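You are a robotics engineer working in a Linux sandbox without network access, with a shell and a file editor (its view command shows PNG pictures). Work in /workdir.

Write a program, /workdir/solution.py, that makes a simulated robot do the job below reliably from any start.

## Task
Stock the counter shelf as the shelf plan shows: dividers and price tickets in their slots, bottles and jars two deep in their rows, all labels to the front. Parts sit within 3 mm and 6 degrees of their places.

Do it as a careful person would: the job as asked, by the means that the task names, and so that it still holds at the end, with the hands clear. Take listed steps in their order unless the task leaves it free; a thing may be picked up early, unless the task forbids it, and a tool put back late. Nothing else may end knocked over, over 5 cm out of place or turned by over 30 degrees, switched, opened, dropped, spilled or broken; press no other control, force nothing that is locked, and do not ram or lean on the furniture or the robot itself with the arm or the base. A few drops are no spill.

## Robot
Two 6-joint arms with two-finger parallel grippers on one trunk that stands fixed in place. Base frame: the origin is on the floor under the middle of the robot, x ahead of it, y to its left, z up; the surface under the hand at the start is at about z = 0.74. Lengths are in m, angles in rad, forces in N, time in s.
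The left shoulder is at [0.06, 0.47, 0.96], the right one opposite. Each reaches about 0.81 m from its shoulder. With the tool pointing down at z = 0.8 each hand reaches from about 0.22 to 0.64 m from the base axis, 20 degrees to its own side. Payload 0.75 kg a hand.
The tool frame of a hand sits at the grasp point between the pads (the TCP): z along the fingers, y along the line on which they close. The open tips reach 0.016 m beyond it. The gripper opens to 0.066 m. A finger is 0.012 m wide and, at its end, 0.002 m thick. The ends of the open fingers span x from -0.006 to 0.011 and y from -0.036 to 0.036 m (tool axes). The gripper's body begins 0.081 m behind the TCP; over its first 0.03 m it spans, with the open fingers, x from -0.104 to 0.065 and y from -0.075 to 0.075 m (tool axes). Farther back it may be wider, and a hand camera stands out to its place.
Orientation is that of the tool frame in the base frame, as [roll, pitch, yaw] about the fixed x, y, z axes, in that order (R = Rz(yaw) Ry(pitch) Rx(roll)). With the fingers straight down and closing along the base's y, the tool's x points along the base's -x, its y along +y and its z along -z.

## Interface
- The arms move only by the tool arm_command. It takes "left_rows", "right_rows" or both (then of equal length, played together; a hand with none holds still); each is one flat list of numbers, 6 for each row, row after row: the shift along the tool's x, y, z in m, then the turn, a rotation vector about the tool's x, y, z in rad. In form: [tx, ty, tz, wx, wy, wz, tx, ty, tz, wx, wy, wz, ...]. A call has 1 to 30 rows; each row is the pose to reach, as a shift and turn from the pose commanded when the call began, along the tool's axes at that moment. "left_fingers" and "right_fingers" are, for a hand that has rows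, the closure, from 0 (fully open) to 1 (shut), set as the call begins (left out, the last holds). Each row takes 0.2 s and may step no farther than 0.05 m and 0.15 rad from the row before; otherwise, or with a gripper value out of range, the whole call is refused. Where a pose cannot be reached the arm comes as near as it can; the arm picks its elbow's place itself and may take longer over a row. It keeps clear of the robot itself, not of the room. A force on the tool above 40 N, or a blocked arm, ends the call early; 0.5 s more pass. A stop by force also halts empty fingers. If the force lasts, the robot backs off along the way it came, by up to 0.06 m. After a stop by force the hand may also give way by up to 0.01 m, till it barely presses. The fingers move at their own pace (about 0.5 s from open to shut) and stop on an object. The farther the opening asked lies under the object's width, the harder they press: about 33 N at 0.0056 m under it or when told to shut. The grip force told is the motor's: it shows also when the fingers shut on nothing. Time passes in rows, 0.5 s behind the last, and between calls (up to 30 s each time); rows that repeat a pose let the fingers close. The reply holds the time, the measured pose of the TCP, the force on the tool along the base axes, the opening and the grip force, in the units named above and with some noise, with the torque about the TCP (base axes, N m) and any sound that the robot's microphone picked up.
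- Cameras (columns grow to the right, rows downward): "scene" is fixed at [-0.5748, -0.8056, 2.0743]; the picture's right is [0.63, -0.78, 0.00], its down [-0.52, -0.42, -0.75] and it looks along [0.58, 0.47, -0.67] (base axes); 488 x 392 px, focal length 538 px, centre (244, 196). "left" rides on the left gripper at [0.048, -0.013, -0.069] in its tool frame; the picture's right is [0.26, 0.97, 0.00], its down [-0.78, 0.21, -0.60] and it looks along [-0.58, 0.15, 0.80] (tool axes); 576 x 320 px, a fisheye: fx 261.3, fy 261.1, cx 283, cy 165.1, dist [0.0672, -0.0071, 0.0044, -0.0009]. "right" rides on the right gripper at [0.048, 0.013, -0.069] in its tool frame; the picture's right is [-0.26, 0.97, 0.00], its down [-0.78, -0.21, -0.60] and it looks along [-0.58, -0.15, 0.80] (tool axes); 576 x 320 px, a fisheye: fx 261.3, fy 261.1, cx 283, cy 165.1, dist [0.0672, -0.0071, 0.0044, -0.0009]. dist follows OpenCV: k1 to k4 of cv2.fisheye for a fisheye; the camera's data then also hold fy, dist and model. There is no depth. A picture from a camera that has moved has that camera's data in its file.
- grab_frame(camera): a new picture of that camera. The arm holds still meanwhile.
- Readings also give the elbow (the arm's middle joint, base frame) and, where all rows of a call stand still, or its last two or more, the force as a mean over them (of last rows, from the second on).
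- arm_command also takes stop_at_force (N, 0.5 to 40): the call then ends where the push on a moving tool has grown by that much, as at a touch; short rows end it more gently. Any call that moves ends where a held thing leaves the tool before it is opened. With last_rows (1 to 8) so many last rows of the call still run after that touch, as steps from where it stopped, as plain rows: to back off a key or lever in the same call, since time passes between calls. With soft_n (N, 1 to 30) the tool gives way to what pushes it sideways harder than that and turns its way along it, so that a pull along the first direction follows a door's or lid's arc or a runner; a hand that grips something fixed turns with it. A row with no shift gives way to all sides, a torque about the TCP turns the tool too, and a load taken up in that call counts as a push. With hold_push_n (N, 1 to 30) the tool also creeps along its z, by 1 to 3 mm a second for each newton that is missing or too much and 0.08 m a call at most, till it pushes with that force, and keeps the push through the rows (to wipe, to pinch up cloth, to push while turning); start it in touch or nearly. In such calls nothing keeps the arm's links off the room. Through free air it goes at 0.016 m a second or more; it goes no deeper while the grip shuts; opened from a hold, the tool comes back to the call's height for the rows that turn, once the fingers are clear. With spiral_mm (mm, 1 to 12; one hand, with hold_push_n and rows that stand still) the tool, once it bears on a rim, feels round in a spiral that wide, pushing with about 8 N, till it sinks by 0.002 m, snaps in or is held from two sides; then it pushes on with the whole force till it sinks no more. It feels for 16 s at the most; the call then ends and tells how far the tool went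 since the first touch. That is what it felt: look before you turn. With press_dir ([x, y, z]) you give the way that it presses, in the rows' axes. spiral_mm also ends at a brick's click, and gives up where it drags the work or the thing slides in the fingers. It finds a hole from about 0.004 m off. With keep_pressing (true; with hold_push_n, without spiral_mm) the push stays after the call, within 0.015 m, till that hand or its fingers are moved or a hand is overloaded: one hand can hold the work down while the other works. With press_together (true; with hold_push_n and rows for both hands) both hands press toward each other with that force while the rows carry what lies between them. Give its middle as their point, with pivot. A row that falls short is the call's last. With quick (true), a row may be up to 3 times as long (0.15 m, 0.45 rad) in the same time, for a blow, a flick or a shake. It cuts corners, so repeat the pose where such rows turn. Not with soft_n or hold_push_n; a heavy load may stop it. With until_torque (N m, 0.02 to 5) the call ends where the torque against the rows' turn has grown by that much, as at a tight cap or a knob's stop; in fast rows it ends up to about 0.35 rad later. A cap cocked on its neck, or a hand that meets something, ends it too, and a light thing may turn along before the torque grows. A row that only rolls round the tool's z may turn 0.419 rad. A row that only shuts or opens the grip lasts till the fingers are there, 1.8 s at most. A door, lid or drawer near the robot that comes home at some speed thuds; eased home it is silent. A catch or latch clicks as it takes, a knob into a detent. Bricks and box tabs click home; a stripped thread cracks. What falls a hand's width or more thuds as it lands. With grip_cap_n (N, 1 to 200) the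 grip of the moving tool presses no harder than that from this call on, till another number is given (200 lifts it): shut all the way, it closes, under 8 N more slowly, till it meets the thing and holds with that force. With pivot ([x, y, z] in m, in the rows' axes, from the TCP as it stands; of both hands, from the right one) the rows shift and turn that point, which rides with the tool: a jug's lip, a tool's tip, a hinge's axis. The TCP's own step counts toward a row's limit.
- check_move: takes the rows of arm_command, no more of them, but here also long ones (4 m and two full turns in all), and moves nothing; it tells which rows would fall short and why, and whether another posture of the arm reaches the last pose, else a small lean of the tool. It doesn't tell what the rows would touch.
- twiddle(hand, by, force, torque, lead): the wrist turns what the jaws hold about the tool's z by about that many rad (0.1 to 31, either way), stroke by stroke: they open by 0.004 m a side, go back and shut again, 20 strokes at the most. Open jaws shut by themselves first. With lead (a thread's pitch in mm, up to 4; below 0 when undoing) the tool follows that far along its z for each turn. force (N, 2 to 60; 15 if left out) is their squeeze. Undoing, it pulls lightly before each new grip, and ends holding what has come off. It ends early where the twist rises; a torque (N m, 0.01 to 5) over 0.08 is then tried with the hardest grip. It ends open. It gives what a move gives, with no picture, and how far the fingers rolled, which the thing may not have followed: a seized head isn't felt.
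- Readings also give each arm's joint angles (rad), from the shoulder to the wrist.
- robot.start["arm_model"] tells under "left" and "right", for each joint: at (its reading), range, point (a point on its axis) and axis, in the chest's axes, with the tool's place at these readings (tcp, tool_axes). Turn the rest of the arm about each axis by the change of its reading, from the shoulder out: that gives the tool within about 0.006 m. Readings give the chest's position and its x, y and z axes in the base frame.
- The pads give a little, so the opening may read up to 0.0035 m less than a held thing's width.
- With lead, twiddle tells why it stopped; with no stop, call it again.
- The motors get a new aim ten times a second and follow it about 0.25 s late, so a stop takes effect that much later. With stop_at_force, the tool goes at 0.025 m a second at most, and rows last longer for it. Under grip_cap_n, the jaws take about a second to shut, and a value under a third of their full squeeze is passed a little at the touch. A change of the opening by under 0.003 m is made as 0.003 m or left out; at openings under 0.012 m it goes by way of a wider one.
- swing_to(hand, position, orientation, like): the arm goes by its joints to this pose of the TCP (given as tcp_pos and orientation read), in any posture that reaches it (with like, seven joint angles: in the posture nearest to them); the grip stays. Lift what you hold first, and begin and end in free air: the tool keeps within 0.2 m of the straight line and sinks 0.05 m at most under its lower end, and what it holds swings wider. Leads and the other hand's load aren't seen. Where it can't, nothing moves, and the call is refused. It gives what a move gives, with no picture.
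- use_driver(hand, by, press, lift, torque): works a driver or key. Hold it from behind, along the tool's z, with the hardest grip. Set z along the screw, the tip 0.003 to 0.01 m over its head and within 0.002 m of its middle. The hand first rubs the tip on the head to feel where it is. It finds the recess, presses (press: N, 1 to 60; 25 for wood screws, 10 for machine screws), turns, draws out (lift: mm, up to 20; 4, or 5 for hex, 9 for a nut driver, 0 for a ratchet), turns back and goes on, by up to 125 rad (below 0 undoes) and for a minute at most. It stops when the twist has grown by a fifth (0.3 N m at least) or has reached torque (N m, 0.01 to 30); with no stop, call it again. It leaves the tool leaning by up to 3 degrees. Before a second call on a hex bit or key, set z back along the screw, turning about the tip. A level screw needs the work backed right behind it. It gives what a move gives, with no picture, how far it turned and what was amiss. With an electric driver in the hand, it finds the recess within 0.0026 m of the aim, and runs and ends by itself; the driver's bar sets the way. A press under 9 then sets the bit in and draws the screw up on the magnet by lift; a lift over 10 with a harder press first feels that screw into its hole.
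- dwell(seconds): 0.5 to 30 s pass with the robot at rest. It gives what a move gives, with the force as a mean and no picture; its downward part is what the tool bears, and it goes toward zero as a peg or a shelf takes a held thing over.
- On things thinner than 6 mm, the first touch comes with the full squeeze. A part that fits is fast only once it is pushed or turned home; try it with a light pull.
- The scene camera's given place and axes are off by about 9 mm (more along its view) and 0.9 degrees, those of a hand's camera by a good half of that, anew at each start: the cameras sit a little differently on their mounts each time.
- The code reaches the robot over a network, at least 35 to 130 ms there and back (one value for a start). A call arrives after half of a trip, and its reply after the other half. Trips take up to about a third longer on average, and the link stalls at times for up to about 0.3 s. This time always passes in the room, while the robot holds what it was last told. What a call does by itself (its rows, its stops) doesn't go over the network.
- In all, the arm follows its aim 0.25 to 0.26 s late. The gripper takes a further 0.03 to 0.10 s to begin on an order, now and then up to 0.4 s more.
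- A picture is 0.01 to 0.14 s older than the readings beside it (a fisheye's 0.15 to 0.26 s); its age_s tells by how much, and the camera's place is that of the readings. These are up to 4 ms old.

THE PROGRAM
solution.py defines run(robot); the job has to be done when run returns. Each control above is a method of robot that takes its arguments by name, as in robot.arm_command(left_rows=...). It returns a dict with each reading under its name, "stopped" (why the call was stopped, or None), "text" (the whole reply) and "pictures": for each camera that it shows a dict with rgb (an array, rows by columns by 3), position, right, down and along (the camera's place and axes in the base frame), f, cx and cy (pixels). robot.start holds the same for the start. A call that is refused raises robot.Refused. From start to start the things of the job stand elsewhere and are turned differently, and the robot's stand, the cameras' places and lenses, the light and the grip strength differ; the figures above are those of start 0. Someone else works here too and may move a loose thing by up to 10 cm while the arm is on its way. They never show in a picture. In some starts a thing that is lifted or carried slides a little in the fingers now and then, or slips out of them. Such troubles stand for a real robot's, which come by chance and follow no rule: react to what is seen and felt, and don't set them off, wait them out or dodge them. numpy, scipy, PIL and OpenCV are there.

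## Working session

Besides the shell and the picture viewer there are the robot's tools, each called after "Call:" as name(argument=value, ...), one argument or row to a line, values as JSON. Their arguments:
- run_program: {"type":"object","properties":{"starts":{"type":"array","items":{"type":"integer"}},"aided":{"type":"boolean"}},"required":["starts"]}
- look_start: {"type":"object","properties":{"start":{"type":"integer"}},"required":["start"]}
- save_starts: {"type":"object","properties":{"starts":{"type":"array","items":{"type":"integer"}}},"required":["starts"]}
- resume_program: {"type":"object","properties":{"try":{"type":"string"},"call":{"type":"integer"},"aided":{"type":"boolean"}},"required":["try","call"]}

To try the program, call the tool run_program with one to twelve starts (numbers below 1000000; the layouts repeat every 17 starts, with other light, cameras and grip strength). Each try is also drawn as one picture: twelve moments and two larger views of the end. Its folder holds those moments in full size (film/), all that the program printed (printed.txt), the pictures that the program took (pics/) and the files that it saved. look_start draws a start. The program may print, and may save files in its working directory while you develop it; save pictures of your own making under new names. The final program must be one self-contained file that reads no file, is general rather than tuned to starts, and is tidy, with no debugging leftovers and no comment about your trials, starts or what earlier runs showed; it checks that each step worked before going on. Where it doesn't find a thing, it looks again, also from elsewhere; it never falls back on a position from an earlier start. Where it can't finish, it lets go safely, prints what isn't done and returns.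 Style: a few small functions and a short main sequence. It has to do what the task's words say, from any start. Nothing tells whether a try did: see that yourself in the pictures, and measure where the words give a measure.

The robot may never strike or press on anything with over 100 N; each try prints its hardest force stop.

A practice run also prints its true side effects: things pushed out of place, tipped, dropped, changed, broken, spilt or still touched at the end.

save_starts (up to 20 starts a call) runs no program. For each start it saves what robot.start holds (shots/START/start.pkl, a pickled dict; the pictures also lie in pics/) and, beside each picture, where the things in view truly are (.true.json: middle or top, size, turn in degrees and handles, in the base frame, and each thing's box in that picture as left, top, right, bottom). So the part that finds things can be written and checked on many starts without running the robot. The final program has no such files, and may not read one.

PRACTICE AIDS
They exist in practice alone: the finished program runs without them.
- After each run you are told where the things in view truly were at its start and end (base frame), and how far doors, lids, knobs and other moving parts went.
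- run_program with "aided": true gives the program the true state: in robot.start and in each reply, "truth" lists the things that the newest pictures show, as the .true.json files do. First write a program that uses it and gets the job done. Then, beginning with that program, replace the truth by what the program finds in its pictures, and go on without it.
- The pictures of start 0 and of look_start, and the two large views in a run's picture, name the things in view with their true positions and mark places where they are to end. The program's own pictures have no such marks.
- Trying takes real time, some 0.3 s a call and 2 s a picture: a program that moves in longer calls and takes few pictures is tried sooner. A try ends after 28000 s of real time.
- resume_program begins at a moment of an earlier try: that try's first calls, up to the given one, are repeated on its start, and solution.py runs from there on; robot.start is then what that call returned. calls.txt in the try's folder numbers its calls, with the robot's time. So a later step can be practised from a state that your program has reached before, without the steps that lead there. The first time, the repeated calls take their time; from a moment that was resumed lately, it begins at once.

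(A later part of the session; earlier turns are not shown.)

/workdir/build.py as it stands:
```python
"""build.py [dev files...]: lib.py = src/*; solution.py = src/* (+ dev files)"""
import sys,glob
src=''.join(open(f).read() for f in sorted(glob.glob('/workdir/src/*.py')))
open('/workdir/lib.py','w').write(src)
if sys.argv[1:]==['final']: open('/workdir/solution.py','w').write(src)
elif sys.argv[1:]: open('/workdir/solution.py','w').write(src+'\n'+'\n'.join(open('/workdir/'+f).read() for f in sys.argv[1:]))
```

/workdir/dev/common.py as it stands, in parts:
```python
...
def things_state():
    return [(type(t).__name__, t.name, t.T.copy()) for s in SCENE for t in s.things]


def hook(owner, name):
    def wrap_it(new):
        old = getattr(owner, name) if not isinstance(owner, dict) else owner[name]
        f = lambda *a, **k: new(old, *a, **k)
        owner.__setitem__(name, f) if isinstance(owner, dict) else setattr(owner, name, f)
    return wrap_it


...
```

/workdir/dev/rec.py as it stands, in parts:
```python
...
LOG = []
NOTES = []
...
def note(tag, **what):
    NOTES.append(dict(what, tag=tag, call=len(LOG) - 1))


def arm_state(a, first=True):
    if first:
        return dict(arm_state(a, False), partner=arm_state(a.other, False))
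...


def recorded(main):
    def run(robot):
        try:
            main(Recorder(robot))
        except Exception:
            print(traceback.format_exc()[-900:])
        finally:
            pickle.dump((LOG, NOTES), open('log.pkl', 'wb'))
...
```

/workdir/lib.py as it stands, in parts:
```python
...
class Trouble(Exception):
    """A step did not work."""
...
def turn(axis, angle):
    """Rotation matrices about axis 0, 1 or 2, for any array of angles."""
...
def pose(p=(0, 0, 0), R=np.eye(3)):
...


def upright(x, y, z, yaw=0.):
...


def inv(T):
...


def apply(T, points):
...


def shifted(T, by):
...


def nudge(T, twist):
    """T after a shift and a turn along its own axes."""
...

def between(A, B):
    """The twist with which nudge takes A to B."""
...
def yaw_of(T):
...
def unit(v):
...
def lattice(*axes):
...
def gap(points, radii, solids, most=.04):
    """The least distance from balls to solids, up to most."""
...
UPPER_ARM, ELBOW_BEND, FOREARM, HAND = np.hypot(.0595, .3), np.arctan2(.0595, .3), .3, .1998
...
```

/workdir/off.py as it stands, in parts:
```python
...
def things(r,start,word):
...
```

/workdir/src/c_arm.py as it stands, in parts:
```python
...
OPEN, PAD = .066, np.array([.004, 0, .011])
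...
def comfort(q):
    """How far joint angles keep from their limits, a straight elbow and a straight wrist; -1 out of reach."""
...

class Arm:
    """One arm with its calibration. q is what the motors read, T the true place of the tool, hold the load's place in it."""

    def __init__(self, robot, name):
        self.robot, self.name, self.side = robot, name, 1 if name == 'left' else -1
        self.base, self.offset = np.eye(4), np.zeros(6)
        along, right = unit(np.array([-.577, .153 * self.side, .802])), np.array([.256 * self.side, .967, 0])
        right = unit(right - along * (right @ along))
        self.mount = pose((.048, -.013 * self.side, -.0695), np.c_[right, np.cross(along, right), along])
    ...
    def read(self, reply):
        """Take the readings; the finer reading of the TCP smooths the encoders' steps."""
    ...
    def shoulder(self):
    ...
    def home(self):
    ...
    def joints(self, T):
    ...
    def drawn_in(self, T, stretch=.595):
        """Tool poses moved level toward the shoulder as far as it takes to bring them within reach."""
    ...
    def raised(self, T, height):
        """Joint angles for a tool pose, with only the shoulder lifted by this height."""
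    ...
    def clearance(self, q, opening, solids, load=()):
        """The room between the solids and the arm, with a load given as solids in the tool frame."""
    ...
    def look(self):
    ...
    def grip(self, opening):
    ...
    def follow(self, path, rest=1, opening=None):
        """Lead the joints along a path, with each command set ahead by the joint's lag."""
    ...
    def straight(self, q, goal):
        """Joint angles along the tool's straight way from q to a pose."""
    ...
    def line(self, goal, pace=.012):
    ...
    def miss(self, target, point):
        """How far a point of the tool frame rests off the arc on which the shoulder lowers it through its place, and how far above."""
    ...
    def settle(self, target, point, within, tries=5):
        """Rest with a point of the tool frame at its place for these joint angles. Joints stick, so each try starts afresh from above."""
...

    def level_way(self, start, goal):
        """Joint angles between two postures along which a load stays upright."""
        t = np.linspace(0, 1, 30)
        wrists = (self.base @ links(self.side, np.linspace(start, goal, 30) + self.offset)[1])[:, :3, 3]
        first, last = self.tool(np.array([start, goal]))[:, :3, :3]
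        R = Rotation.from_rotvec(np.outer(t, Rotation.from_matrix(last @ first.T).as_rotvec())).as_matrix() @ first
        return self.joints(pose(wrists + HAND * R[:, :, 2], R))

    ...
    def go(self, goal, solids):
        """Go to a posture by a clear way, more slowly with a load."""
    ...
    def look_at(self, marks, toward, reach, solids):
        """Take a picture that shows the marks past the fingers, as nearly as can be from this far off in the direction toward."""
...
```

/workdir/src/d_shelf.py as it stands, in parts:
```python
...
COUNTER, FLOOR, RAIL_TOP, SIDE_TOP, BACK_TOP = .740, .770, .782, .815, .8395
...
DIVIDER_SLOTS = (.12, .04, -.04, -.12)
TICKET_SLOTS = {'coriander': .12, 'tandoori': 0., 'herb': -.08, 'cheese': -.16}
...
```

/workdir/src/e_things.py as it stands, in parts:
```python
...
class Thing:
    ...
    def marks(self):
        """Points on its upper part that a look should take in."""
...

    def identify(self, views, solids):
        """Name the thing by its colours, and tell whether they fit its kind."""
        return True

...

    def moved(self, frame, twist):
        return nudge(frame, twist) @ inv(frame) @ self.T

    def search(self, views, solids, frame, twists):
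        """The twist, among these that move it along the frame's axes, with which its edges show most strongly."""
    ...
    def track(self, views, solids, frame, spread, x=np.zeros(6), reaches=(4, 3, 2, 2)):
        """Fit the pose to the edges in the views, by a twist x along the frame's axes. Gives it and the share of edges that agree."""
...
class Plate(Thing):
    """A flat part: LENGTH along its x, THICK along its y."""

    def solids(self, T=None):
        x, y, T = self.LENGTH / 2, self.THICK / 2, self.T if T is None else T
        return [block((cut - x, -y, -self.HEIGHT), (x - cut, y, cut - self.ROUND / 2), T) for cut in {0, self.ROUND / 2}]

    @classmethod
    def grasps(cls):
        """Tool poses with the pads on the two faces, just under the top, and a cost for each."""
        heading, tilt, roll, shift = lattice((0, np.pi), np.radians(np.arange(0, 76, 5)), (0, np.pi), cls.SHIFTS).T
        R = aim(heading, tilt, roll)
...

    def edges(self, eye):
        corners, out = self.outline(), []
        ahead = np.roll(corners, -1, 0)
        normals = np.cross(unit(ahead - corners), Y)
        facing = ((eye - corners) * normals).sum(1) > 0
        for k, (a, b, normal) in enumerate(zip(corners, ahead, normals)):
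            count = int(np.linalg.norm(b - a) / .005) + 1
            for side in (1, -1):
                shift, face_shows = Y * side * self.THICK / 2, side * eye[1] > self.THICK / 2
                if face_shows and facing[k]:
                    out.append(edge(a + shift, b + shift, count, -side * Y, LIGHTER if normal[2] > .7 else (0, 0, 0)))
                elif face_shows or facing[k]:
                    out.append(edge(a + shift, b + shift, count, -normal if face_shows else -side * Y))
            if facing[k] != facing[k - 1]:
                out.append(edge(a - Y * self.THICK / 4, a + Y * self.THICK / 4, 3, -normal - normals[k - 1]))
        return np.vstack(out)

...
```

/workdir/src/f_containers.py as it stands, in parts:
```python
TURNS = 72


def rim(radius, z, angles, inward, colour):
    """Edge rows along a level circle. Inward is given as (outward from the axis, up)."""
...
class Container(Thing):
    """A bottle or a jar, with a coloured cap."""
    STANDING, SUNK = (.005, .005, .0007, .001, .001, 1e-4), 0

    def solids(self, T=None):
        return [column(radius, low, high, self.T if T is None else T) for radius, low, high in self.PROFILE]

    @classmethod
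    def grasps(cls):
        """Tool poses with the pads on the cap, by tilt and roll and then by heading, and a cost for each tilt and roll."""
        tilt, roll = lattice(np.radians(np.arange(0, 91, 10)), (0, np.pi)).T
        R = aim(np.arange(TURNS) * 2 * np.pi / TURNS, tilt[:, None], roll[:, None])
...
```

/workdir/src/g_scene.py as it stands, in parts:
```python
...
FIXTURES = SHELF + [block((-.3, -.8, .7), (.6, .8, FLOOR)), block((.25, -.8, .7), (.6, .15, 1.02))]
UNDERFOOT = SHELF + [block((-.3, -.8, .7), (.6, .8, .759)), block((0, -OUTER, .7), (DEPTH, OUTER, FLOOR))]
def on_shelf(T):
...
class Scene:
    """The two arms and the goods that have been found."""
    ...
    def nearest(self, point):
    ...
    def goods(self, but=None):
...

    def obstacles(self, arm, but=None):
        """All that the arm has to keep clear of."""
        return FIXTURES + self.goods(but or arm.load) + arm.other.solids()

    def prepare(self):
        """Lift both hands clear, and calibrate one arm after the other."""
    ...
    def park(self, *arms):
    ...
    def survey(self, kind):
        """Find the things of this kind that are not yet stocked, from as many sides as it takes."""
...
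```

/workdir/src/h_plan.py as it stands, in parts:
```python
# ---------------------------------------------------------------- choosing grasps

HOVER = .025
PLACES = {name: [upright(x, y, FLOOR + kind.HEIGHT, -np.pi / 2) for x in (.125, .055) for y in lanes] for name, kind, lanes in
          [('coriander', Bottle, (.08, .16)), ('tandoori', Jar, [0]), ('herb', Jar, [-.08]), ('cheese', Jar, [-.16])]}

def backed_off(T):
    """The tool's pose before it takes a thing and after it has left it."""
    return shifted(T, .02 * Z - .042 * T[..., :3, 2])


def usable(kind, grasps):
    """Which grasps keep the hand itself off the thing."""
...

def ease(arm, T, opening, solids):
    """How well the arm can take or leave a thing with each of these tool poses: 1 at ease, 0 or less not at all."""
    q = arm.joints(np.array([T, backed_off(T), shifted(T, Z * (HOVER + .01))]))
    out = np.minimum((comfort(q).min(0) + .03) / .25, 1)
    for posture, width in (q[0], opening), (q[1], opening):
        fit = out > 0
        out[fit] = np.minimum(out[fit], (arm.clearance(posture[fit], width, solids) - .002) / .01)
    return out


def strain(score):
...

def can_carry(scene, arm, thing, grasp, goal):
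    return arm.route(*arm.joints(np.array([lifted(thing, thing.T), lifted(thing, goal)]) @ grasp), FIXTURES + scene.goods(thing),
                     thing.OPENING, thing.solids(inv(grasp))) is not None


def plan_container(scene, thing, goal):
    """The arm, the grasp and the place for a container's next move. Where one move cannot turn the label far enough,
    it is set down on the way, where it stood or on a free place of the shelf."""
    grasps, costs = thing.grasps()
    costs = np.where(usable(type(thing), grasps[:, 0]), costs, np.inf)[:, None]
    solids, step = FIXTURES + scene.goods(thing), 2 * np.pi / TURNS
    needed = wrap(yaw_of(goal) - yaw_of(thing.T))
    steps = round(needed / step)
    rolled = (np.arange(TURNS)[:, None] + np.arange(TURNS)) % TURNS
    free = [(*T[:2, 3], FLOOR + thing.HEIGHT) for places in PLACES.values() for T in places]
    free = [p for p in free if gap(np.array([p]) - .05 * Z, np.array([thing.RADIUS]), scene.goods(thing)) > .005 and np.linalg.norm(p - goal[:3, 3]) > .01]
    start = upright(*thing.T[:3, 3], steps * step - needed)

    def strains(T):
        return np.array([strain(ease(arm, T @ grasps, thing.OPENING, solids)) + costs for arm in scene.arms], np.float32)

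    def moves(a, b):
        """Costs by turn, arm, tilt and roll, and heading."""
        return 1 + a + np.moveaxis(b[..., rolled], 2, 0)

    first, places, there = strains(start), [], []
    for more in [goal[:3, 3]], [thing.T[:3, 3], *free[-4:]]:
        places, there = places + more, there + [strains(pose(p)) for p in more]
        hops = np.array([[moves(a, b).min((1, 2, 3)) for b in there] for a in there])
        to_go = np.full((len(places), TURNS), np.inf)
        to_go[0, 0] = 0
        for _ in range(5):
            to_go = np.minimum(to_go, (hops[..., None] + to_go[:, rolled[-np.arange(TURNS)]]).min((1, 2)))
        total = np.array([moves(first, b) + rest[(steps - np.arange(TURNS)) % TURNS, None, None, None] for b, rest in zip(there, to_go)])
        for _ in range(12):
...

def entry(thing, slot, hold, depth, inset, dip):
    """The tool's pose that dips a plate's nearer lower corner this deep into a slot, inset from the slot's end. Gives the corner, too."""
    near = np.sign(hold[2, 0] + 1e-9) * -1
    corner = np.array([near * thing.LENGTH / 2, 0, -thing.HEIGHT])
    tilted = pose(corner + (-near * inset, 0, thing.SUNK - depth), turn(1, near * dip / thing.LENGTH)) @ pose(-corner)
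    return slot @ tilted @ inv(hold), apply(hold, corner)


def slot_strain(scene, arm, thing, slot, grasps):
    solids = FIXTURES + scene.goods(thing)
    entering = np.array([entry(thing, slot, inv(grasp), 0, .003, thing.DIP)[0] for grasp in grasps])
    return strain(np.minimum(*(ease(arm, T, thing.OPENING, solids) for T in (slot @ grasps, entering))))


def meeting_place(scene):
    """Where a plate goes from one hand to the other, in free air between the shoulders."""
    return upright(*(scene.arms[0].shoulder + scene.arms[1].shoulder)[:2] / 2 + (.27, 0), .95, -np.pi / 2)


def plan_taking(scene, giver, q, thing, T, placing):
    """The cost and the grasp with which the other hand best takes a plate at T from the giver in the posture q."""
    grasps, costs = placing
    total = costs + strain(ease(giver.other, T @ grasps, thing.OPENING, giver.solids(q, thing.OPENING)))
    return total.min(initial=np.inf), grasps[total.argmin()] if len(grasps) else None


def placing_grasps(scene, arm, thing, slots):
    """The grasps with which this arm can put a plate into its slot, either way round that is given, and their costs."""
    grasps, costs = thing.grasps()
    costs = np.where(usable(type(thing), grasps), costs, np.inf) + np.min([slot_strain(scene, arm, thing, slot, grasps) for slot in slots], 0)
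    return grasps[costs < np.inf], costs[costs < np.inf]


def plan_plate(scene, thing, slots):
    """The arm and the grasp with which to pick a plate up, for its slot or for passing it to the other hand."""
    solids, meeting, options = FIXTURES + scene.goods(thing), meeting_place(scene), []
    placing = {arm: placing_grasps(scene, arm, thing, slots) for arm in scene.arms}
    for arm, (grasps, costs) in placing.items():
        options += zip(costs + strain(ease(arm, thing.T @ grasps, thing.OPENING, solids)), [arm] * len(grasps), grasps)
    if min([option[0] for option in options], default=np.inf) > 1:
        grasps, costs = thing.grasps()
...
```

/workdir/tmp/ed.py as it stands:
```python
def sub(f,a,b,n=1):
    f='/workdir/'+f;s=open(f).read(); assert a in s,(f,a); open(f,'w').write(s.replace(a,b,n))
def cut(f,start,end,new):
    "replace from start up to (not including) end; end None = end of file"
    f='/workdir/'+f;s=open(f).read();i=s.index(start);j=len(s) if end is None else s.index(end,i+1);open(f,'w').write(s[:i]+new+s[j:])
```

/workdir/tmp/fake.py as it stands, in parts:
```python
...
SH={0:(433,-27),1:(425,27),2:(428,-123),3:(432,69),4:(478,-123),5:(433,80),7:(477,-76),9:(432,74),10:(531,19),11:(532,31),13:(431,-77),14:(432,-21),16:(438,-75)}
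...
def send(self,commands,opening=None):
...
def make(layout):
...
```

```bash
cd /workdir/tmp && export OMP_NUM_THREADS=1 OPENBLAS_NUM_THREADS=1; python3 pl1.py 1 3 4 5 6 7 8 9 11 12 13 14 15 16
```

```text
L 1: l t20 h5 B -30 H| l t35 h5 B -42 | l t20 h-175 B 0 | l t25 h-175 B 0 | r t25 h88 A 0 | r t0 h-92 A 0 | l t5 h-92 B -20 | l t15 h-92 B 0 | 1s
    l t40 h-1 A| l t40 h-1 A| l t40 h-71 A| l t40 h-1 A| r t40 h44 A| r t40 h-26 A| r t40 h-11 B| r t40 h54 A| r t40 h59 A| r t40 h48 A| 3s
L 3: l t50 h0 B -42 | l t15 h0 B -42 | l t15 h0 A 0 | l t15 h0 A 0 | l t20 h-75 B 0 | r t15 h105 B 0 | l t5 h-75 B -20 | l t15 h-75 B 0 | 0s
    l t40 h2 A| l t40 h12 A| l t40 h2 A| l t40 h2 A| r t50 h46 A| r t40 h-34 A| r t40 h-19 A| r t40 h56 A| r t40 h46 A| r t30 h40 B| 2s
L 4: l t20 h2 B 0 H| l t20 h2 B 0 H| l t20 h2 B 0 H| l t45 h2 B -42 | r t0 h-89 A 0 | r t0 h-89 B 0 | r t20 h91 B 20 | r t0 h-89 A 0 | 2s
    l t70 h-41 A| l t40 h-16 A| l t70 h-1 A| l t40 h-76 A| r t40 h27 A| r t40 h-43 A| r t40 h37 A| r t40 h52 A| r t40 h32 A| r t40 h31 A| 6s
L 5: l t45 h14 B -42 | l t25 h-166 B 0 | l t20 h-166 B 0 | l t25 h-166 B 0 | l t15 h-96 B 0 | r t15 h84 B 0 | l t5 h-96 B -20 | l t0 h-96 B 0 | 0s
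    l t40 h2 A| l t40 h7 A| l t40 h2 A| l t40 h-78 A| r t40 h6 B| r t50 h96 A| r t40 h81 A| r t40 h46 A| r t40 h75 A| r t40 h46 A| 2s
L 6: l t15 h-24 B 0 H| l t25 h156 B 42 | l t15 h-24 A 0 | l t15 h-24 A 0 | r t15 h81 B 0 | r t0 h81 B 0 | l t5 h-99 B -20 | r t20 h81 B 0 | 1s
    l t40 h-114 A| l t40 h1 A| l t40 h1 A| l t40 h-84 A| r t40 h37 A| r t40 h-33 A| r t40 h-18 B| r t40 h47 A| r t40 h52 A| r t40 h41 A| 3s
L 7: l t20 h15 B -30 H| l t20 h15 B 0 H| l t25 h15 A 0 H| l t45 h15 B 0 | r t20 h96 A 0 | r t0 h-84 A 0 | l t30 h-84 B -20 | r t5 h96 B 0 | 2s
    l t50 h-1 A| l t40 h-1 A| l t60 h-51 A| l t50 h-31 B| r t50 h-4 B| r t40 h-54 A| r t40 h-39 A| r t30 h31 A| r t40 h26 A| r t30 h10 A| 4s
L 8: l t20 h12 B -30 H| l t20 h12 B 0 H| l t40 h12 B -42 | l t25 h12 B 0 | r t20 h89 A 0 | r t0 h89 B 0 | l t15 h-91 B -20 | r t20 h89 B 0 | 1s
    l t40 h-71 A| l t40 h-1 A| l t40 h-71 A| l t40 h-66 A| r t40 h36 A| r t40 h-39 A| r t40 h41 A| r t30 h46 A| r t40 h41 A| r t40 h35 A| 4s
L 9: l t10 h-34 B -42 H| l t25 h146 B 0 | l t20 h146 B 0 | l t25 h146 B 0 | l t15 h-81 B 0 | r t15 h99 A 0 | l t5 h-81 B -20 | l t15 h-81 A 0 | 1s
    l t40 h-0 A| l t40 h-0 A| l t40 h-0 A| l t40 h-0 A| r t50 h22 B| r t40 h-33 A| r t40 h-23 A| r t30 h52 A| r t40 h-13 B| r t30 h36 B| 3s
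L 11: l t25 h-1 A 0 H| l t25 h-1 A 0 H| l t50 h-1 B -42 | l t25 h-1 A 0 | l t25 h-92 B -10 H| r t45 h88 A 0 | l t5 h-92 B -20 | l t35 h-92 A 0 | 1s
    l t50 h-46 A| l t40 h-1 A| l t50 h-1 A| l t50 h-26 A| X| r t50 h-11 A| r t40 h39 A| r t40 h44 A| r t40 h34 A| r t50 h43 A| 3s
L 12: l t20 h-6 B -30 H| l t20 h-6 B 0 H| l t45 h-6 B -42 | l t50 h-6 B 0 | r t35 h83 A 0 | r t5 h83 B 0 | l t5 h-97 B -20 | r t25 h83 B 0 | 1s
    l t40 h-76 A| l t40 h-1 A| l t40 h-51 A| l t40 h-46 A| r t40 h33 A| r t40 h-42 A| r t40 h38 A| r t40 h53 A| r t40 h38 A| r t40 h32 A| 3s
L 13: l t20 h9 B 0 H| l t20 h9 B 0 H| l t45 h9 B -42 | l t25 h9 B 0 | r t0 h-92 A 0 | r t0 h-92 A 0 | l t10 h-92 B -20 | r t0 h-92 A 0 | 1s
    l t40 h-91 A| l t40 h-1 A| l t40 h-61 A| l t40 h-61 A| r t40 h29 A| r t40 h-41 A| r t40 h44 A| r t30 h29 A| r t40 h39 A| r t40 h33 A| 3s
L 14: l t15 h-23 B -30 H| l t15 h-23 A 0 H| l t25 h157 B 15 | l t25 h157 B 0 | r t25 h97 B 0 | r t5 h97 A 0 | l t5 h-83 B -20 | r t10 h97 B 0 | 1s
    l t40 h-88 A| l t40 h2 A| l t40 h2 A| l t40 h-48 A| r t40 h-40 A| r t30 h65 A| r t30 h60 A| r t40 h35 A| r t40 h64 A| r t40 h75 A| 3s
L 15: l t45 h2 B -42 | l t40 h2 A 0 | l t10 h2 A 0 | l t10 h2 A 0 | l t15 h-76 B 0 | r t10 h104 B 0 | l t5 h-76 B -20 | l t20 h-76 A 0 | 0s
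    l t40 h12 A| l t40 h2 A| l t40 h-98 A| l t40 h2 A| r t50 h58 A| r t40 h-2 A| r t40 h58 A| r t40 h58 A| r t40 h63 A| r t40 h52 A| 2s
L 16: l t20 h-3 B 0 H| l t20 h-3 B -30 H| l t45 h-3 B -42 | l t35 h-3 A 0 | r t10 h93 B 0 | r t0 h-87 A 0 | l t5 h-87 B -20 | r t0 h-87 A 0 | 1s
    l t50 h0 A| l t40 h0 A| l t40 h-40 A| r t40 h-45 A| r t20 h65 A| r t30 h65 A| r t40 h25 A| r t50 h-30 B| 5s
```

```bash
cd /workdir && export OMP_NUM_THREADS=1 OPENBLAS_NUM_THREADS=1; python3 - <<'E'
import sys;sys.path.insert(0,'tmp')
from ed import *
f='src/e_things.py'
sub(f,'''    def moved(self, frame, twist):''','''    def ways(self, place):
        """The poses in which it sits rightly in a place."""
        return [place]

    def off(self, place):
        """How far it is from sitting in a place, as a share of what is allowed."""
        twists = between(np.array(self.ways(place)), self.T)
        return np.maximum(np.linalg.norm(twists[:, :3], axis=1) / .003, np.linalg.norm(twists[:, 3:], axis=1) / np.radians(6)).min()

    def moved(self, frame, twist):''')
sub(f,'''    def identify(self, views, solids):
        top, face''','''    def places(self):
        return [upright(.0898, y, FLOOR + self.HEIGHT - self.SUNK) for y in DIVIDER_SLOTS]

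    def ways(self, place):
        return [place, place @ upright(0, 0, 0, np.pi)]

    def identify(self, views, solids):
        top, face''')
sub(f,'''    def edges(self, eye):
        header =''','''    def places(self):
        return [upright(.0098, TICKET_SLOTS[self.name], RAIL_TOP + self.HEIGHT - self.SUNK, -np.pi / 2)]

    def edges(self, eye):
        header =''')
sub(f,'''    """A flat part: LENGTH along its x, THICK along its y."""
''','''    """A flat part: LENGTH along its x, THICK along its y."""
    LIFT = .04
''')
f='src/f_containers.py'
sub(f,"TURNS = 72\n","TURNS = 72\nLANES = {'coriander': (.08, .16), 'tandoori': (0,), 'herb': (-.08,), 'cheese': (-.16,)}\nROWS = .125, .055\n")
sub(f,"STANDING, SUNK = (.005, .005, .0007, .001, .001, 1e-4), 0\n","""STANDING, LIFT = (.005, .005, .0007, .001, .001, 1e-4), .065

    def places(self):
        return [upright(x, y, FLOOR + self.HEIGHT, -np.pi / 2) for x in ROWS for y in LANES[self.name]]
""")
f='src/h_plan.py'
cut(f,"HOVER = .025","def backed_off","")
sub(f,"# ---------------------------------------------------------------- choosing grasps\n\n","# ---------------------------------------------------------------- choosing grasps\n\n")
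cut(f,"def ease(","def can_carry",'''def strain(arm, T, thing, solids):
    """How hard it is for the arm to take or leave a thing with each of these tool poses: 0 at ease, inf not at all."""
    q = arm.joints(np.array([T, backed_off(T), lifted(thing, T)]))
    ease = np.minimum((comfort(q).min(0) + .03) / .25, 1)
    for posture in q[:2]:
        fit = ease > 0
        ease[fit] = np.minimum(ease[fit], (arm.clearance(posture[fit], thing.OPENING, solids) - .002) / .01)
    return np.where(ease > 0, (1 - ease) ** 2, np.inf)


def lifted(thing, T):
    """A pose raised by as much as draws the thing clear of what it stands in."""
    return shifted(T, Z * thing.LIFT)


''')
sub(f,"""    free = [(*T[:2, 3], FLOOR + thing.HEIGHT) for places in PLACES.values() for T in places]
    free = [p for p in free if gap(np.array([p]) - .05 * Z, np.array([thing.RADIUS]), scene.goods(thing)) > .005 and np.linalg.norm(p - goal[:3, 3]) > .01]
""","""    free = [p for p in lattice(ROWS, sum(LANES.values(), ()), [FLOOR + thing.HEIGHT])
            if scene.vacant(pose(p), thing) and np.linalg.norm(p - goal[:3, 3]) > .01]
""")
sub(f,"strain(ease(arm, T @ grasps, thing.OPENING, solids)) + costs for arm","strain(arm, T @ grasps, thing, solids) + costs for arm")
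sub(f,"*free[-4:]]","*free]")
cut(f,"def entry(",None,'''def entry(thing, slot, hold, depth, inset, dip):
    """The tool's pose that sinks the plate's lower corner nearest to the fingers this deep into a slot, inset from the
    slot's end and dipped below the other corner. Gives that corner in the tool frame, too."""
    near = np.copysign(1, apply(inv(hold), PAD)[0])
    corner = np.array([near * thing.LENGTH / 2, 0, -thing.HEIGHT])
    tilted = pose(corner + (-near * inset, 0, thing.SUNK - depth), turn(1, near * dip / thing.LENGTH)) @ pose(-corner)
    return slot @ tilted @ inv(hold), apply(hold, corner)


def slot_strain(scene, arm, thing, slot, grasps):
    entering = np.array([entry(thing, slot, inv(grasp), 0, .003, thing.DIP)[0] for grasp in grasps])
    return np.maximum(*(strain(arm, T, thing, FIXTURES + scene.goods(thing)) for T in (slot @ grasps, entering)))


def meeting_place(scene):
    """Where a plate goes from one hand to the other, in free air between the shoulders."""
    return upright(*(scene.arms[0].shoulder + scene.arms[1].shoulder)[:2] / 2 + (.27, 0), .95, -np.pi / 2)


def placing_grasps(scene, arm, thing, place):
    """The grasps with which this arm can put a plate into its slot, and their costs."""
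    grasps, costs = thing.grasps()
    costs = np.where(usable(type(thing), grasps), costs, np.inf) + np.min([slot_strain(scene, arm, thing, slot, grasps) for slot in thing.ways(place)], 0)
    return grasps[costs < np.inf], costs[costs < np.inf]


def plan_taking(giver, q, thing, T, placing):
    """The cost and the grasp with which the other hand best takes a plate at T from the giver in the posture q."""
    grasps, costs = placing
    total = costs + strain(giver.other, T @ grasps, thing, giver.solids(q, thing.OPENING))
    return total.min(initial=np.inf), grasps[total.argmin()] if len(grasps) else None


def plan_plate(scene, thing, place):
    """The arm and the grasp with which to pick a plate up, and whether to pass it on to the other hand."""
    solids, meeting, options = FIXTURES + scene.goods(thing), meeting_place(scene), []
    placing = {arm: placing_grasps(scene, arm, thing, place) for arm in scene.arms}
    for arm, (grasps, costs) in placing.items():
        options += [(cost, arm, grasp, False) for cost, grasp in zip(costs + strain(arm, thing.T @ grasps, thing, solids), grasps)]
    if min([option[0] for option in options], default=np.inf) > .8:
        grasps, costs = thing.grasps()
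        for arm in scene.arms:
            giving = np.where(usable(type(thing), grasps), costs, np.inf) + sum(strain(arm, T @ grasps, thing, solids) for T in (thing.T, meeting))
            for k in np.argsort(giving)[:min(40, (giving < np.inf).sum())]:
                taking = plan_taking(arm, arm.joints(meeting @ grasps[k]), thing, meeting, placing[arm.other])[0]
                options.append((.4 + giving[k] + taking, arm, grasps[k], True))
    cost, *plan = min(options, key=lambda option: option[0], default=[np.inf])
    if cost == np.inf:
        raise Trouble(f'no hand can bring the {thing} to its slot')
    return plan
''')
sub('src/g_scene.py','''    def obstacles(self, arm, but=None):''','''    def holder(self, thing):
        return next((arm for arm in self.arms if arm.load is thing), None)

    def vacant(self, place, thing):
        return gap(np.array([(*place[:2, 3], FLOOR + .03)]), np.zeros(1), self.goods(thing)) > .012

    def obstacles(self, arm, but=None):''')
E
cat > src/i_moves.py <<'E'


# ---------------------------------------------------------------- moves

LEVEL_TWISTS = lattice(*[np.linspace(-.008, .008, 17)] * 2, [0], [0], [0], np.radians(np.arange(-4, 5)))
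PLANE_TWISTS = lattice(np.linspace(-.012, .012, 17), [0], np.linspace(-.012, .012, 17), [0], np.radians(np.arange(-10, 11)), [0])
PLANE_SPREAD = (.004, .0005, .004, .005, .08, .005)


def refine(scene, thing, views, frame=None):
    """Fit a thing's pose afresh: as one that stands, or as one that slides and turns in the xz plane of a frame."""
    solids, holder = UNDERFOOT + scene.goods(thing), scene.holder(thing)
    frame = holder.T @ pose(PAD) if holder else frame
    frame, twists, spread = (thing.T, LEVEL_TWISTS, thing.STANDING) if frame is None else (frame, PLANE_TWISTS, PLANE_SPREAD)
    T, share = thing.track(views, solids, frame, spread, thing.search(views, solids, frame, twists))
    if share < .45:
        raise Trouble(f'the {thing} is not seen where it should be')
    thing.T = T
    if holder:
        holder.hold = inv(holder.T) @ T


def read_label(scene, thing, views):
    """Set a container's name and the turn about its axis from its label. Tells whether the label could be read."""
    solids, holder = UNDERFOOT + scene.goods(thing), scene.holder(thing)
    thing.identify(views, solids)
    angle, score = thing.read_label(views, solids)
    if score > .6:
        thing.T = thing.T @ upright(0, 0, 0, angle)
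        if holder:
            holder.hold = inv(holder.T) @ thing.T
    return score > .6


def inspect(scene, arm):
    """Let the other hand look at the load from the side, and fit where it sits in the fingers."""
    thing, other = arm.load, arm.other
    side = arm.T[:3, 1] * np.sign(arm.T[:3, 1] @ (other.shoulder - thing.T[:3, 3] - .3 * X))
    views = [other.look_at(thing.marks(), side + (-.5, 0, .5), .1 + thing.HEIGHT / 2, scene.obstacles(other)), arm.look()]
    refine(scene, thing, views)
    return views


def take(scene, arm, thing, grasp):
    """Close a hand on a thing, after one more look from just before it."""
    arm.grip(thing.OPENING)
    arm.go(arm.joints(backed_off(thing.T @ grasp)), scene.obstacles(arm))
    refine(scene, thing, [arm.look()])
    arm.line(thing.T @ grasp)
    arm.settle(arm.target, PAD, (.0015, .0015, .003), 3)
    arm.grip(0)
    if abs(arm.opening - thing.GRIPPED) > .002 + .05 * thing.GRIPPED:
        raise Trouble(f'the {arm.name} hand has not caught the {thing}')
    pad = pose(PAD)
    slide = between(arm.T @ pad, thing.T @ grasp @ pad) * (1, 0, 1, 0, 1, 0)
    arm.load, arm.hold = thing, nudge(pad, slide) @ inv(grasp @ pad)


def pick(scene, arm, thing, grasp):
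    scene.park(arm.other)
    take(scene, arm, thing, grasp)
    arm.line(lifted(thing, arm.tool(arm.target)), .005)


def carry(scene, arm, T):
    """Bring the load to this pose."""
    scene.park(arm.other)
    arm.go(arm.joints(T @ inv(arm.hold)), scene.obstacles(arm))


def release(arm):
    thing, arm.load = arm.load, None
    arm.grip(thing.OPENING)
    arm.line(backed_off(arm.tool(arm.target)), .008)


def hand_over(scene, giver, place):
    """Pass a plate to the other hand, which takes it as suits its slot."""
    thing, taker = giver.load, giver.other
    carry(scene, giver, meeting_place(scene))
    inspect(scene, giver)
    cost, grasp = plan_taking(giver, giver.q, thing, thing.T, placing_grasps(scene, taker, thing, place))
    if cost == np.inf:
        raise Trouble(f'the {taker.name} hand cannot take the {thing} over')
    take(scene, taker, thing, grasp)
    release(giver)


def insert(scene, arm, place):
    """Dip one corner of a plate into its slot, draw it to the slot's end, lay the plate level and push it home."""
    thing = arm.load
    slot = min(thing.ways(place), key=lambda slot: slot_strain(scene, arm, thing, slot, inv(arm.hold)[None])[0])
    carry(scene, arm, lifted(thing, slot))
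    inspect(scene, arm)
    for _ in range(5):
        tool, corner = entry(thing, slot, arm.hold, 0, .003, thing.DIP)
        arm.line(shifted(tool, Z * .01))
        arm.settle(arm.raised(tool, .003), corner, abs(slot[:3, :3]) @ (.0015, .0005, .0015), 6)
        corner = apply(inv(arm.hold), corner)
        arm.follow([arm.raised(tool, height) for height in (.001, -.001, -.003, -.005)])
        refine(scene, thing, [arm.other.look(), arm.look()])
        if apply(inv(slot) @ thing.T, corner)[2] < thing.SUNK - thing.HEIGHT - .0018:
            break
        arm.line(shifted(tool, Z * .012), .004)
    else:
        raise Trouble(f'the {thing} does not go into its slot')
    for step in (.004, -.002, thing.DIP), (.005, -.002, 0), (thing.SUNK + .004, 0, 0):
        arm.line(entry(thing, slot, arm.hold, *step)[0], .003)
    refine(scene, thing, [arm.other.look(), arm.look()])
    release(arm)
    refine(scene, thing, [arm.other.look(), arm.look()], thing.T)


def set_down(scene, arm, place):
    """Stand a container on a place, with its label turned as nearly as the arm can as the place asks."""
    thing = arm.load
    carry(scene, arm, lifted(thing, place))
    read_label(scene, thing, inspect(scene, arm))
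    turns = np.radians(np.arange(-90, 91, 2))
    tools = place @ pose((0, 0, 0), turn(2, turns)) @ inv(arm.hold)
    tool = tools[np.argmin(abs(turns) + 99 * (strain(arm, tools, thing, FIXTURES + scene.goods(thing)) > 1))]
    arm.line(lifted(thing, tool))
    arm.line(shifted(tool, Z * .014), .008)
    foot = apply(arm.hold, (0, 0, -thing.HEIGHT))
    arm.settle(arm.raised(tool, .005), foot, (.0009, .0009, .002))
    trailing = arm.miss(arm.target, foot)[2]
    for depth in np.arange(-.001, .02, .002):
        arm.follow([arm.raised(tool, -depth)])
        if arm.miss(arm.target, foot)[2] > trailing + .003:
            break
    release(arm)
    thing.T = upright(*apply(thing.T, (0, 0, -thing.HEIGHT))[:2], place[2, 3], yaw_of(thing.T))
    views = [arm.other.look(), arm.look()]
    refine(scene, thing, views)
    read_label(scene, thing, views)
E
cat > src/j_main.py <<'E'


# ---------------------------------------------------------------- the job

def next_place(scene, thing):
    for place in thing.places():
        if scene.vacant(place, thing):
            return place
    raise Trouble(f'no place is free for the {thing}')


def move_plate(scene, thing):
    place = next_place(scene, thing)
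    arm, grasp, passing = plan_plate(scene, thing, place)
    pick(scene, arm, thing, grasp)
    if passing:
        hand_over(scene, arm, place)
    insert(scene, scene.holder(thing), place)
    thing.stocked = thing.off(place) < .7


def move_container(scene, thing):
    if not on_shelf(thing.T):
        arm = scene.nearest(thing.T[:3, 3])
        scene.park(arm.other)
        for toward in (-1, 0, .6), (-.7, -.7, .6), (-.7, .7, .6):
            views = [arm.look_at(thing.marks(), toward, .1 + thing.HEIGHT / 2, scene.obstacles(arm))]
            refine(scene, thing, views)
            if read_label(scene, thing, views):
                break
    place = next_place(scene, thing)
    arm, grasp, target = plan_container(scene, thing, place)
    pick(scene, arm, thing, grasp)
    set_down(scene, arm, target)
    thing.stocked = thing.off(place) < .7


def stock(scene, kind):
    for _ in range(kind.COUNT + 4):
        waiting = [thing for thing in scene.things if isinstance(thing, kind) and not thing.stocked]
        if not waiting:
            return
        thing = min(waiting, key=lambda thing: thing.T[0, 3] - on_shelf(thing.T))
        (move_plate if isinstance(thing, Plate) else move_container)(scene, thing)


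def run(robot):
    scene = Scene(robot)
    scene.prepare()
    for kind in Divider, Ticket, Bottle, Jar:
        scene.survey(kind)
    for kind in Divider, Ticket, Bottle, Jar:
        stock(scene, kind)
    scene.park()
E
cat >> dev/common.py <<'E'


def say(*a):
    note('say', text=' '.join(map(str, a)))


@hook(globals(), 'refine')
def _(old, scene, thing, views, frame=None):
    import sys
    h = scene.holder(thing); T0 = thing.T.copy(); why = sys._getframe(2).f_code.co_name
    rec = dict(why=why, kind=type(thing).__name__, name=thing.name, index=scene.things.index(thing), before=T0, views=[v.call for v in views], frame=frame,
               holder=h and arm_state(h), things=things_state())
    try:
        old(scene, thing, views, frame)
    finally:
        note('refine', after=thing.T.copy(), share=SHARE[0], **rec)


SHARE = [0]


@hook(Thing, 'track')
def _(old, *a, **k):
    out = old(*a, **k); SHARE[0] = out[1]; return out


@hook(Container, 'read_label')
def _(old, self, views, solids=()):
    out = old(self, views, solids); note('label', kind=type(self).__name__, name=self.name, angle=out[0], score=out[1], T=self.T.copy(), views=[v.call for v in views]); return out


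@hook(Arm, 'settle')
def _(old, self, target, point, within, tries=5):
    n = len(LOG); ok = old(self, target, point, within, tries)
    note('settle', ok=ok, calls=len(LOG) - n, miss=self.miss(target, point), arm=arm_state(self), load=self.load and type(self.load).__name__); return ok


@hook(Arm, 'follow')
def _(old, self, path, *a, **k):
    old(self, path, *a, **k); note('follow', name=self.name, q=self.q, target=self.target, command=self.command, heading=self.heading, bias=self.bias, load=self.load and type(self.load).__name__)


for _name in 'move_plate', 'move_container':
    @hook(globals(), _name)
    def _(old, scene, thing):
        note('move', kind=type(thing).__name__, name=thing.name, T=thing.T.copy())
        try:
            old(scene, thing)
        finally:
            place = min(thing.places(), key=thing.off)
            note('moved', kind=type(thing).__name__, name=thing.name, T=thing.T.copy(), stocked=thing.stocked, off=min(between(np.array(thing.ways(place)), thing.T), key=np.linalg.norm))
E
cat > dev/full.py <<'E'
_run = run


@recorded
def run(robot):
    try:
        _run(robot)
    finally:
        print(' '.join(n['kind'][0] + '-+'[int(n['stocked'])] for n in NOTES if n['tag'] == 'moved'))
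        robot.grab_frame(camera='scene')
E
sed -i 's/print(traceback.format_exc()\[-900:\])/t = traceback.format_exc(); note("crash", text=t); print(t.strip().split("\\n")[-1][:150])/' dev/rec.py
python3 build.py dev/rec.py dev/common.py dev/full.py
cat > tmp/fake2.py <<'E'
"whole flow on the kinematic fake, with perception stubbed"
from fake import *
def refine(scene,thing,views,frame=None): pass
lib.refine=refine;lib.read_label=lambda *a:True
def send2(self,commands,opening=None):
    send(self,commands,opening)
    if opening==0: self.opening=CUR[0].GRIPPED
    if self.load and isinstance(self.load,Container) and self.load.T[2,3]-self.load.HEIGHT<FLOOR-1e-4 and on_shelf(self.load.T):
        self.q=self.q-np.eye(6)[1]*(FLOOR-self.load.T[2,3]+self.load.HEIGHT)/np.hypot(*(self.T[:2,3]-self.shoulder[:2]));self.load.T=self.T@self.hold
Arm.send=send2;CUR=[0];otake=lib.take
def take(scene,arm,thing,grasp): CUR[0]=thing;print(arm.name[0],end='');otake(scene,arm,thing,grasp)
lib.take=take
orel=lib.release
def release(arm):
    t=arm.load
    if isinstance(t,Plate) and not arm.other.load: t.T=shifted(t.T,Z*.004)
    orel(arm)
lib.release=release
for L in ([int(a) for a in sys.argv[1:]] or SH):
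    sc,th=make(L);sc.things=th;t=time.time();print('L',L,end=': ')
    try:
        for kind in Divider,Ticket,Bottle,Jar: stock(sc,kind);print(end=' ')
    except Trouble as e:
        import traceback;print(e,[f.name for f in traceback.extract_tb(e.__traceback__)][2:],CUR[0],CUR[0].T[:3,3])
    print(sum(x.stocked for x in th),len(th),'rows',sc.arms[0].robot.n,'%.0fs'%(time.time()-t),flush=True)
E
cd tmp; (python3 fake2.py 0 1 2 3 4 5 6 7 > o1 2>&1 & python3 fake2.py 8 9 10 11 12 13 14 15 16 > o2 2>&1; wait); cat o1 o2
```

```text
L 0: lllthe left arm finds no clear way ['move_plate', 'hand_over', 'carry', 'go'] divider [-0.004  0.294  0.85 ]
2 18 rows 438 2s
L 1: lthe left arm finds no clear way ['move_plate', 'insert', 'carry', 'go'] divider [-0.07   0.355  0.85 ]
0 18 rows 33 0s
L 2: llthe left arm finds no clear way ['move_plate', 'hand_over', 'carry', 'go'] divider [-0.074  0.318  0.85 ]
1 18 rows 191 1s
L 3: llllrthe right arm finds no clear way ['move_plate', 'insert', 'carry', 'go'] divider [-0.102 -0.069  0.95 ]
3 18 rows 679 4s
L 4: llthe left arm finds no clear way ['move_plate', 'hand_over', 'carry', 'go'] divider [-0.085  0.337  0.85 ]
1 18 rows 210 1s
L 5: lthe left arm finds no clear way ['move_plate', 'insert', 'carry', 'go'] divider [-0.074  0.393  0.85 ]
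0 18 rows 32 0s
L 6: lllrthe right arm finds no clear way ['move_plate', 'insert', 'carry', 'go'] divider [-0.096 -0.021  0.95 ]
2 18 rows 550 4s
L 7: llrthe right arm finds no clear way ['move_plate', 'insert', 'carry', 'go'] divider [-0.147  0.076  0.95 ]
1 18 rows 374 3s
L 8: lllthe left arm finds no clear way ['move_plate', 'hand_over', 'carry', 'go'] divider [-0.052  0.287  0.85 ]
2 18 rows 342 2s
L 9: llllthe left arm finds no clear way ['move_plate', 'insert', 'carry', 'go'] divider [-0.028  0.373  0.85 ]
3 18 rows 622 2s
L 10: lllrthe right arm finds no clear way ['move_plate', 'hand_over', 'take', 'take', 'go'] divider [-0.201 -0.019  0.95 ]
2 18 rows 484 3s
L 11: lllrthe right arm finds no clear way ['move_plate', 'hand_over', 'take', 'take', 'go'] divider [-0.202 -0.031  0.95 ]
2 18 rows 445 2s
L 12: lllthe left arm finds no clear way ['move_plate', 'hand_over', 'carry', 'go'] divider [-0.031  0.351  0.85 ]
2 18 rows 394 2s
L 13: lllthe left arm finds no clear way ['move_plate', 'hand_over', 'carry', 'go'] divider [-0.053  0.27   0.85 ]
2 18 rows 371 2s
L 14: lllrthe right arm finds no clear way ['move_plate', 'hand_over', 'take', 'take', 'go'] divider [-0.102  0.021  0.95 ]
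2 18 rows 455 4s
L 15: llll lrll llll rrrrrr 18 18 rows 2978 28s
L 16: lllthe left arm finds no clear way ['move_plate', 'hand_over', 'carry', 'go'] divider [-0.094  0.319  0.85 ]
2 16 rows 333 2s
```

```bash
cd /workdir/tmp && export OMP_NUM_THREADS=1 OPENBLAS_NUM_THREADS=1; cat >> fake.py <<'E'
_go=Arm.go
def go(self,goal,solids):
    try: _go(self,goal,solids)
    except Trouble:
        load=self.load.solids(self.hold) if self.load else ()
        print('\n   ',self.target.round(2),goal.round(2),(self.clearance(np.array([self.target,goal]),self.opening,solids,load)*1e3).round(1),end=' ');raise
Arm.go=go
E
python3 fake2.py 0 1 2 3 5 6 7 10 14 | grep -v "^L\|rows" | cut -c1-200
```

```text
    [ 0.71  0.24  2.08 -0.46  0.66 -1.86] [0.93 0.37 1.48 0.24 1.02 2.4 ] [16. 40.] the left arm finds no clear way ['move_plate', 'hand_over', 'carry', 'go', 'go'] divider [-0.004  0.294  0.85 ]
    [0.22 0.32 1.95 0.11 1.21 0.25] [ 0.71  0.63  1.37 -0.29  0.9  -2.28] [16.   8.2] the left arm finds no clear way ['move_plate', 'insert', 'carry', 'go', 'go'] divider [-0.07   0.355  0.85 ]
    [ 0.88  0.23  2.09 -0.43  0.61 -2.03] [0.97 0.46 1.35 0.22 1.06 2.46] [16. 40.] the left arm finds no clear way ['move_plate', 'hand_over', 'carry', 'go', 'go'] divider [-0.074  0.318  0.85 ]
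    [0.8  0.24 1.87 0.96 0.65 1.69] [ 1.    0.71  1.41 -0.97  0.81 -1.51] [40.   8.2] the right arm finds no clear way ['move_plate', 'insert', 'carry', 'go', 'go'] divider [-0.102 -0.069  0.95 ]
    [-0.06  0.3   1.98  0.07  1.21  0.15] [ 0.61  0.55  1.51 -0.27  0.81 -2.37] [16.   8.2] the left arm finds no clear way ['move_plate', 'insert', 'carry', 'go', 'go'] divider [-0.074  0.393  0.85 ]
    [0.8  0.24 1.87 0.96 0.65 1.69] [ 1.04  0.79  1.26 -0.92  0.88 -1.56] [40.   8.2] the right arm finds no clear way ['move_plate', 'insert', 'carry', 'go', 'go'] divider [-0.096 -0.021  0.95 ]
    [0.84 0.27 1.77 0.75 0.68 1.92] [ 0.91  0.87  1.04 -0.71  0.89 -1.87] [40.   8.2] the right arm finds no clear way ['move_plate', 'insert', 'carry', 'go', 'go'] divider [-0.147  0.076  0.95 ]
    [ 1.53  0.85  1.12 -1.09  1.76  0.51] [0.71 0.1  1.94 1.03 0.74 1.61] [40.  24.9] the right arm finds no clear way ['move_plate', 'hand_over', 'take', 'take', 'go', 'go'] divider [-0.201 -0.019  0
    [ 1.53  0.85  1.12 -1.09  1.76  0.51] [0.73 0.12 1.91 1.02 0.73 1.64] [40.  12.9] the right arm finds no clear way ['move_plate', 'hand_over', 'take', 'take', 'go', 'go'] divider [-0.102  0.021  0
```

```bash
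cd /workdir && export OMP_NUM_THREADS=1 OPENBLAS_NUM_THREADS=1; python3 - <<'E'
import sys;sys.path.insert(0,'tmp')
from ed import *
f='src/c_arm.py'
cut(f,'    def level_way(','    def go(','''    def levelled(self, path):
        """A path with the wrist set so that what is upright at its start stays upright, where the wrist allows it."""
        T = self.tool(path)
        up = T[:, :3, :3] @ T[0, 2, :3]
        swing = unit(np.cross(up, Z) + 1e-12) * np.arccos(up[:, 2:].clip(-1, 1))
        R = Rotation.from_rotvec(swing - np.linspace(0, 1, len(path))[:, None] * swing[-1]).as_matrix() @ T[:, :3, :3]
        level = self.joints(pose(T[:, :3, 3] + HAND * (R[:, :, 2] - T[:, :3, 2]), R))
        return level if smooth(level) else path

    def direct_route(self, start, goal, solids, opening, load):
        """Legs of a clear way between two postures: up or back, across, and down again."""
        ends = self.tool(np.array([start, goal]))
        margins = np.minimum(self.clearance(np.array([start, goal]), opening, solids, load) - .004, .018)
        for height in np.arange(ends[:, 2, 3].min(), 1.25, .025):
            for back, stretch in (0, .602), (0, .56), (0, .5), (.07, .58):
                tops = self.drawn_in(shifted(ends, np.outer(np.maximum(height - ends[:, 2, 3], 0), Z) - back * ends[:, :3, 2]), stretch)
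                up, down = self.straight(start, tops[0]), self.straight(goal, tops[1])[::-1]
                if smooth(up) and smooth(down):
                    across = np.linspace(up[-1], down[0], 40)
                    across = self.levelled(across) if load else across
                    if all(self.clearance(leg, opening, solids, load).min() > margin for leg, margin in zip((across, up, down), (.018, *margins))):
                        return [leg for leg in (up, across, down) if np.ptp(leg, axis=0).max() > .01] or [np.array([start, goal])]
        return None

    def route(self, start, goal, solids, opening=OPEN, load=()):
        """Legs of a clear way between two postures, by way of home where need be; None if there is none."""
        if np.isnan([start, goal]).any():
            return None
        legs = self.direct_route(start, goal, solids, opening, load)
        if legs:
            return legs
        home = self.joints(pose(self.home[:3, 3], self.tool(start)[:3, :3]) if load else self.home)
        legs = comfort(home) > 0 and self.direct_route(start, home, solids, opening, load)
        rest = legs and self.direct_route(home, goal, solids, opening, load)
        return legs + rest if rest else None

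''')
sub(f,'''class Arm:''','''def smooth(path):
    return comfort(path).min() > -.1 and abs(np.diff(path, axis=0)).max() < .3


class Arm:''')
sub('tmp/fake2.py',"lib.take=take","lib.take=take")
E
python3 build.py dev/rec.py dev/common.py dev/full.py; cd tmp; (python3 fake2.py 0 1 2 3 4 5 6 7 > o1 2>&1 & python3 fake2.py 8 9 10 11 12 13 14 15 16 > o2 2>&1; wait); cat o1 o2 | cut -c1-220
```

```text
L 0: lllrlr rlrr llll rrrrrr 18 18 rows 3513 27s
L 1: llllr llrr llll rr
    [ 1.16  0.75  1.28 -1.16  1.18  0.33] [-0.   -0.6   2.11 -0.    1.63 -0.  ] [ 7.9 40. ] the left arm finds no clear way ['move_container', 'park', 'park', 'go', 'go'] herb jar [ 0.125 -0.08   0.858]
14 18 rows 2494 23s
L 2: llrlrlr rrrr llll rrrrrr 18 18 rows 3839 27s
L 3: llllr lrll llll rrrrrr 18 18 rows 3368 25s
L 4: llrlrlr rrrr llll rrrrrr 18 18 rows 3702 25s
L 5: llll llrl llll rrrr
    [ 1.14  0.64  1.73 -1.62  1.03  0.73] [-0.   -0.6   2.11 -0.    1.63 -0.  ] [ 7.7 40. ] the left arm finds no clear way ['move_container', 'park', 'park', 'go', 'go'] herb jar [ 0.055 -0.08   0.858]
16 18 rows 2854 21s
L 6: lllrlr rlrr llll rr
    [ 1.16  0.77  1.25 -1.15  1.19  0.31] [-0.   -0.6   2.11 -0.    1.63 -0.  ] [ 7.9 40. ] the left arm finds no clear way ['move_container', 'park', 'park', 'go', 'go'] herb jar [ 0.125 -0.08   0.858]
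14 18 rows 2832 24s
L 7: llrlrlr rrlr llll rrrrrr 18 18 rows 3707 27s
L 8: lllrlr rlrr llll rrrrrr 18 18 rows 3420 26s
L 9: llll lrll llll rrrrrr 18 18 rows 3225 23s
L 10: lllrlr lrlrll llll rrrrrr 18 18 rows 4087 26s
L 11: lllrlr llrlr llll no hand can bring the tandoori jar to its place ['move_container', 'plan_container'] coriander bottle [0.055  0.1601 0.966 ]
12 18 rows 2691 19s
L 12: lllrlr rlrr llll rrrrrr 18 18 rows 3450 25s
L 13: lllrlr rlrr llll rrrrrr 18 18 rows 3474 24s
L 14: lllrlr rrlr llll rrrrrr 18 18 rows 3621 26s
L 15: llll lrll llll rrrrrr 18 18 rows 3095 24s
L 16: lllrlr rrlr lll rrrrr 16 16 rows 3126 20s
```

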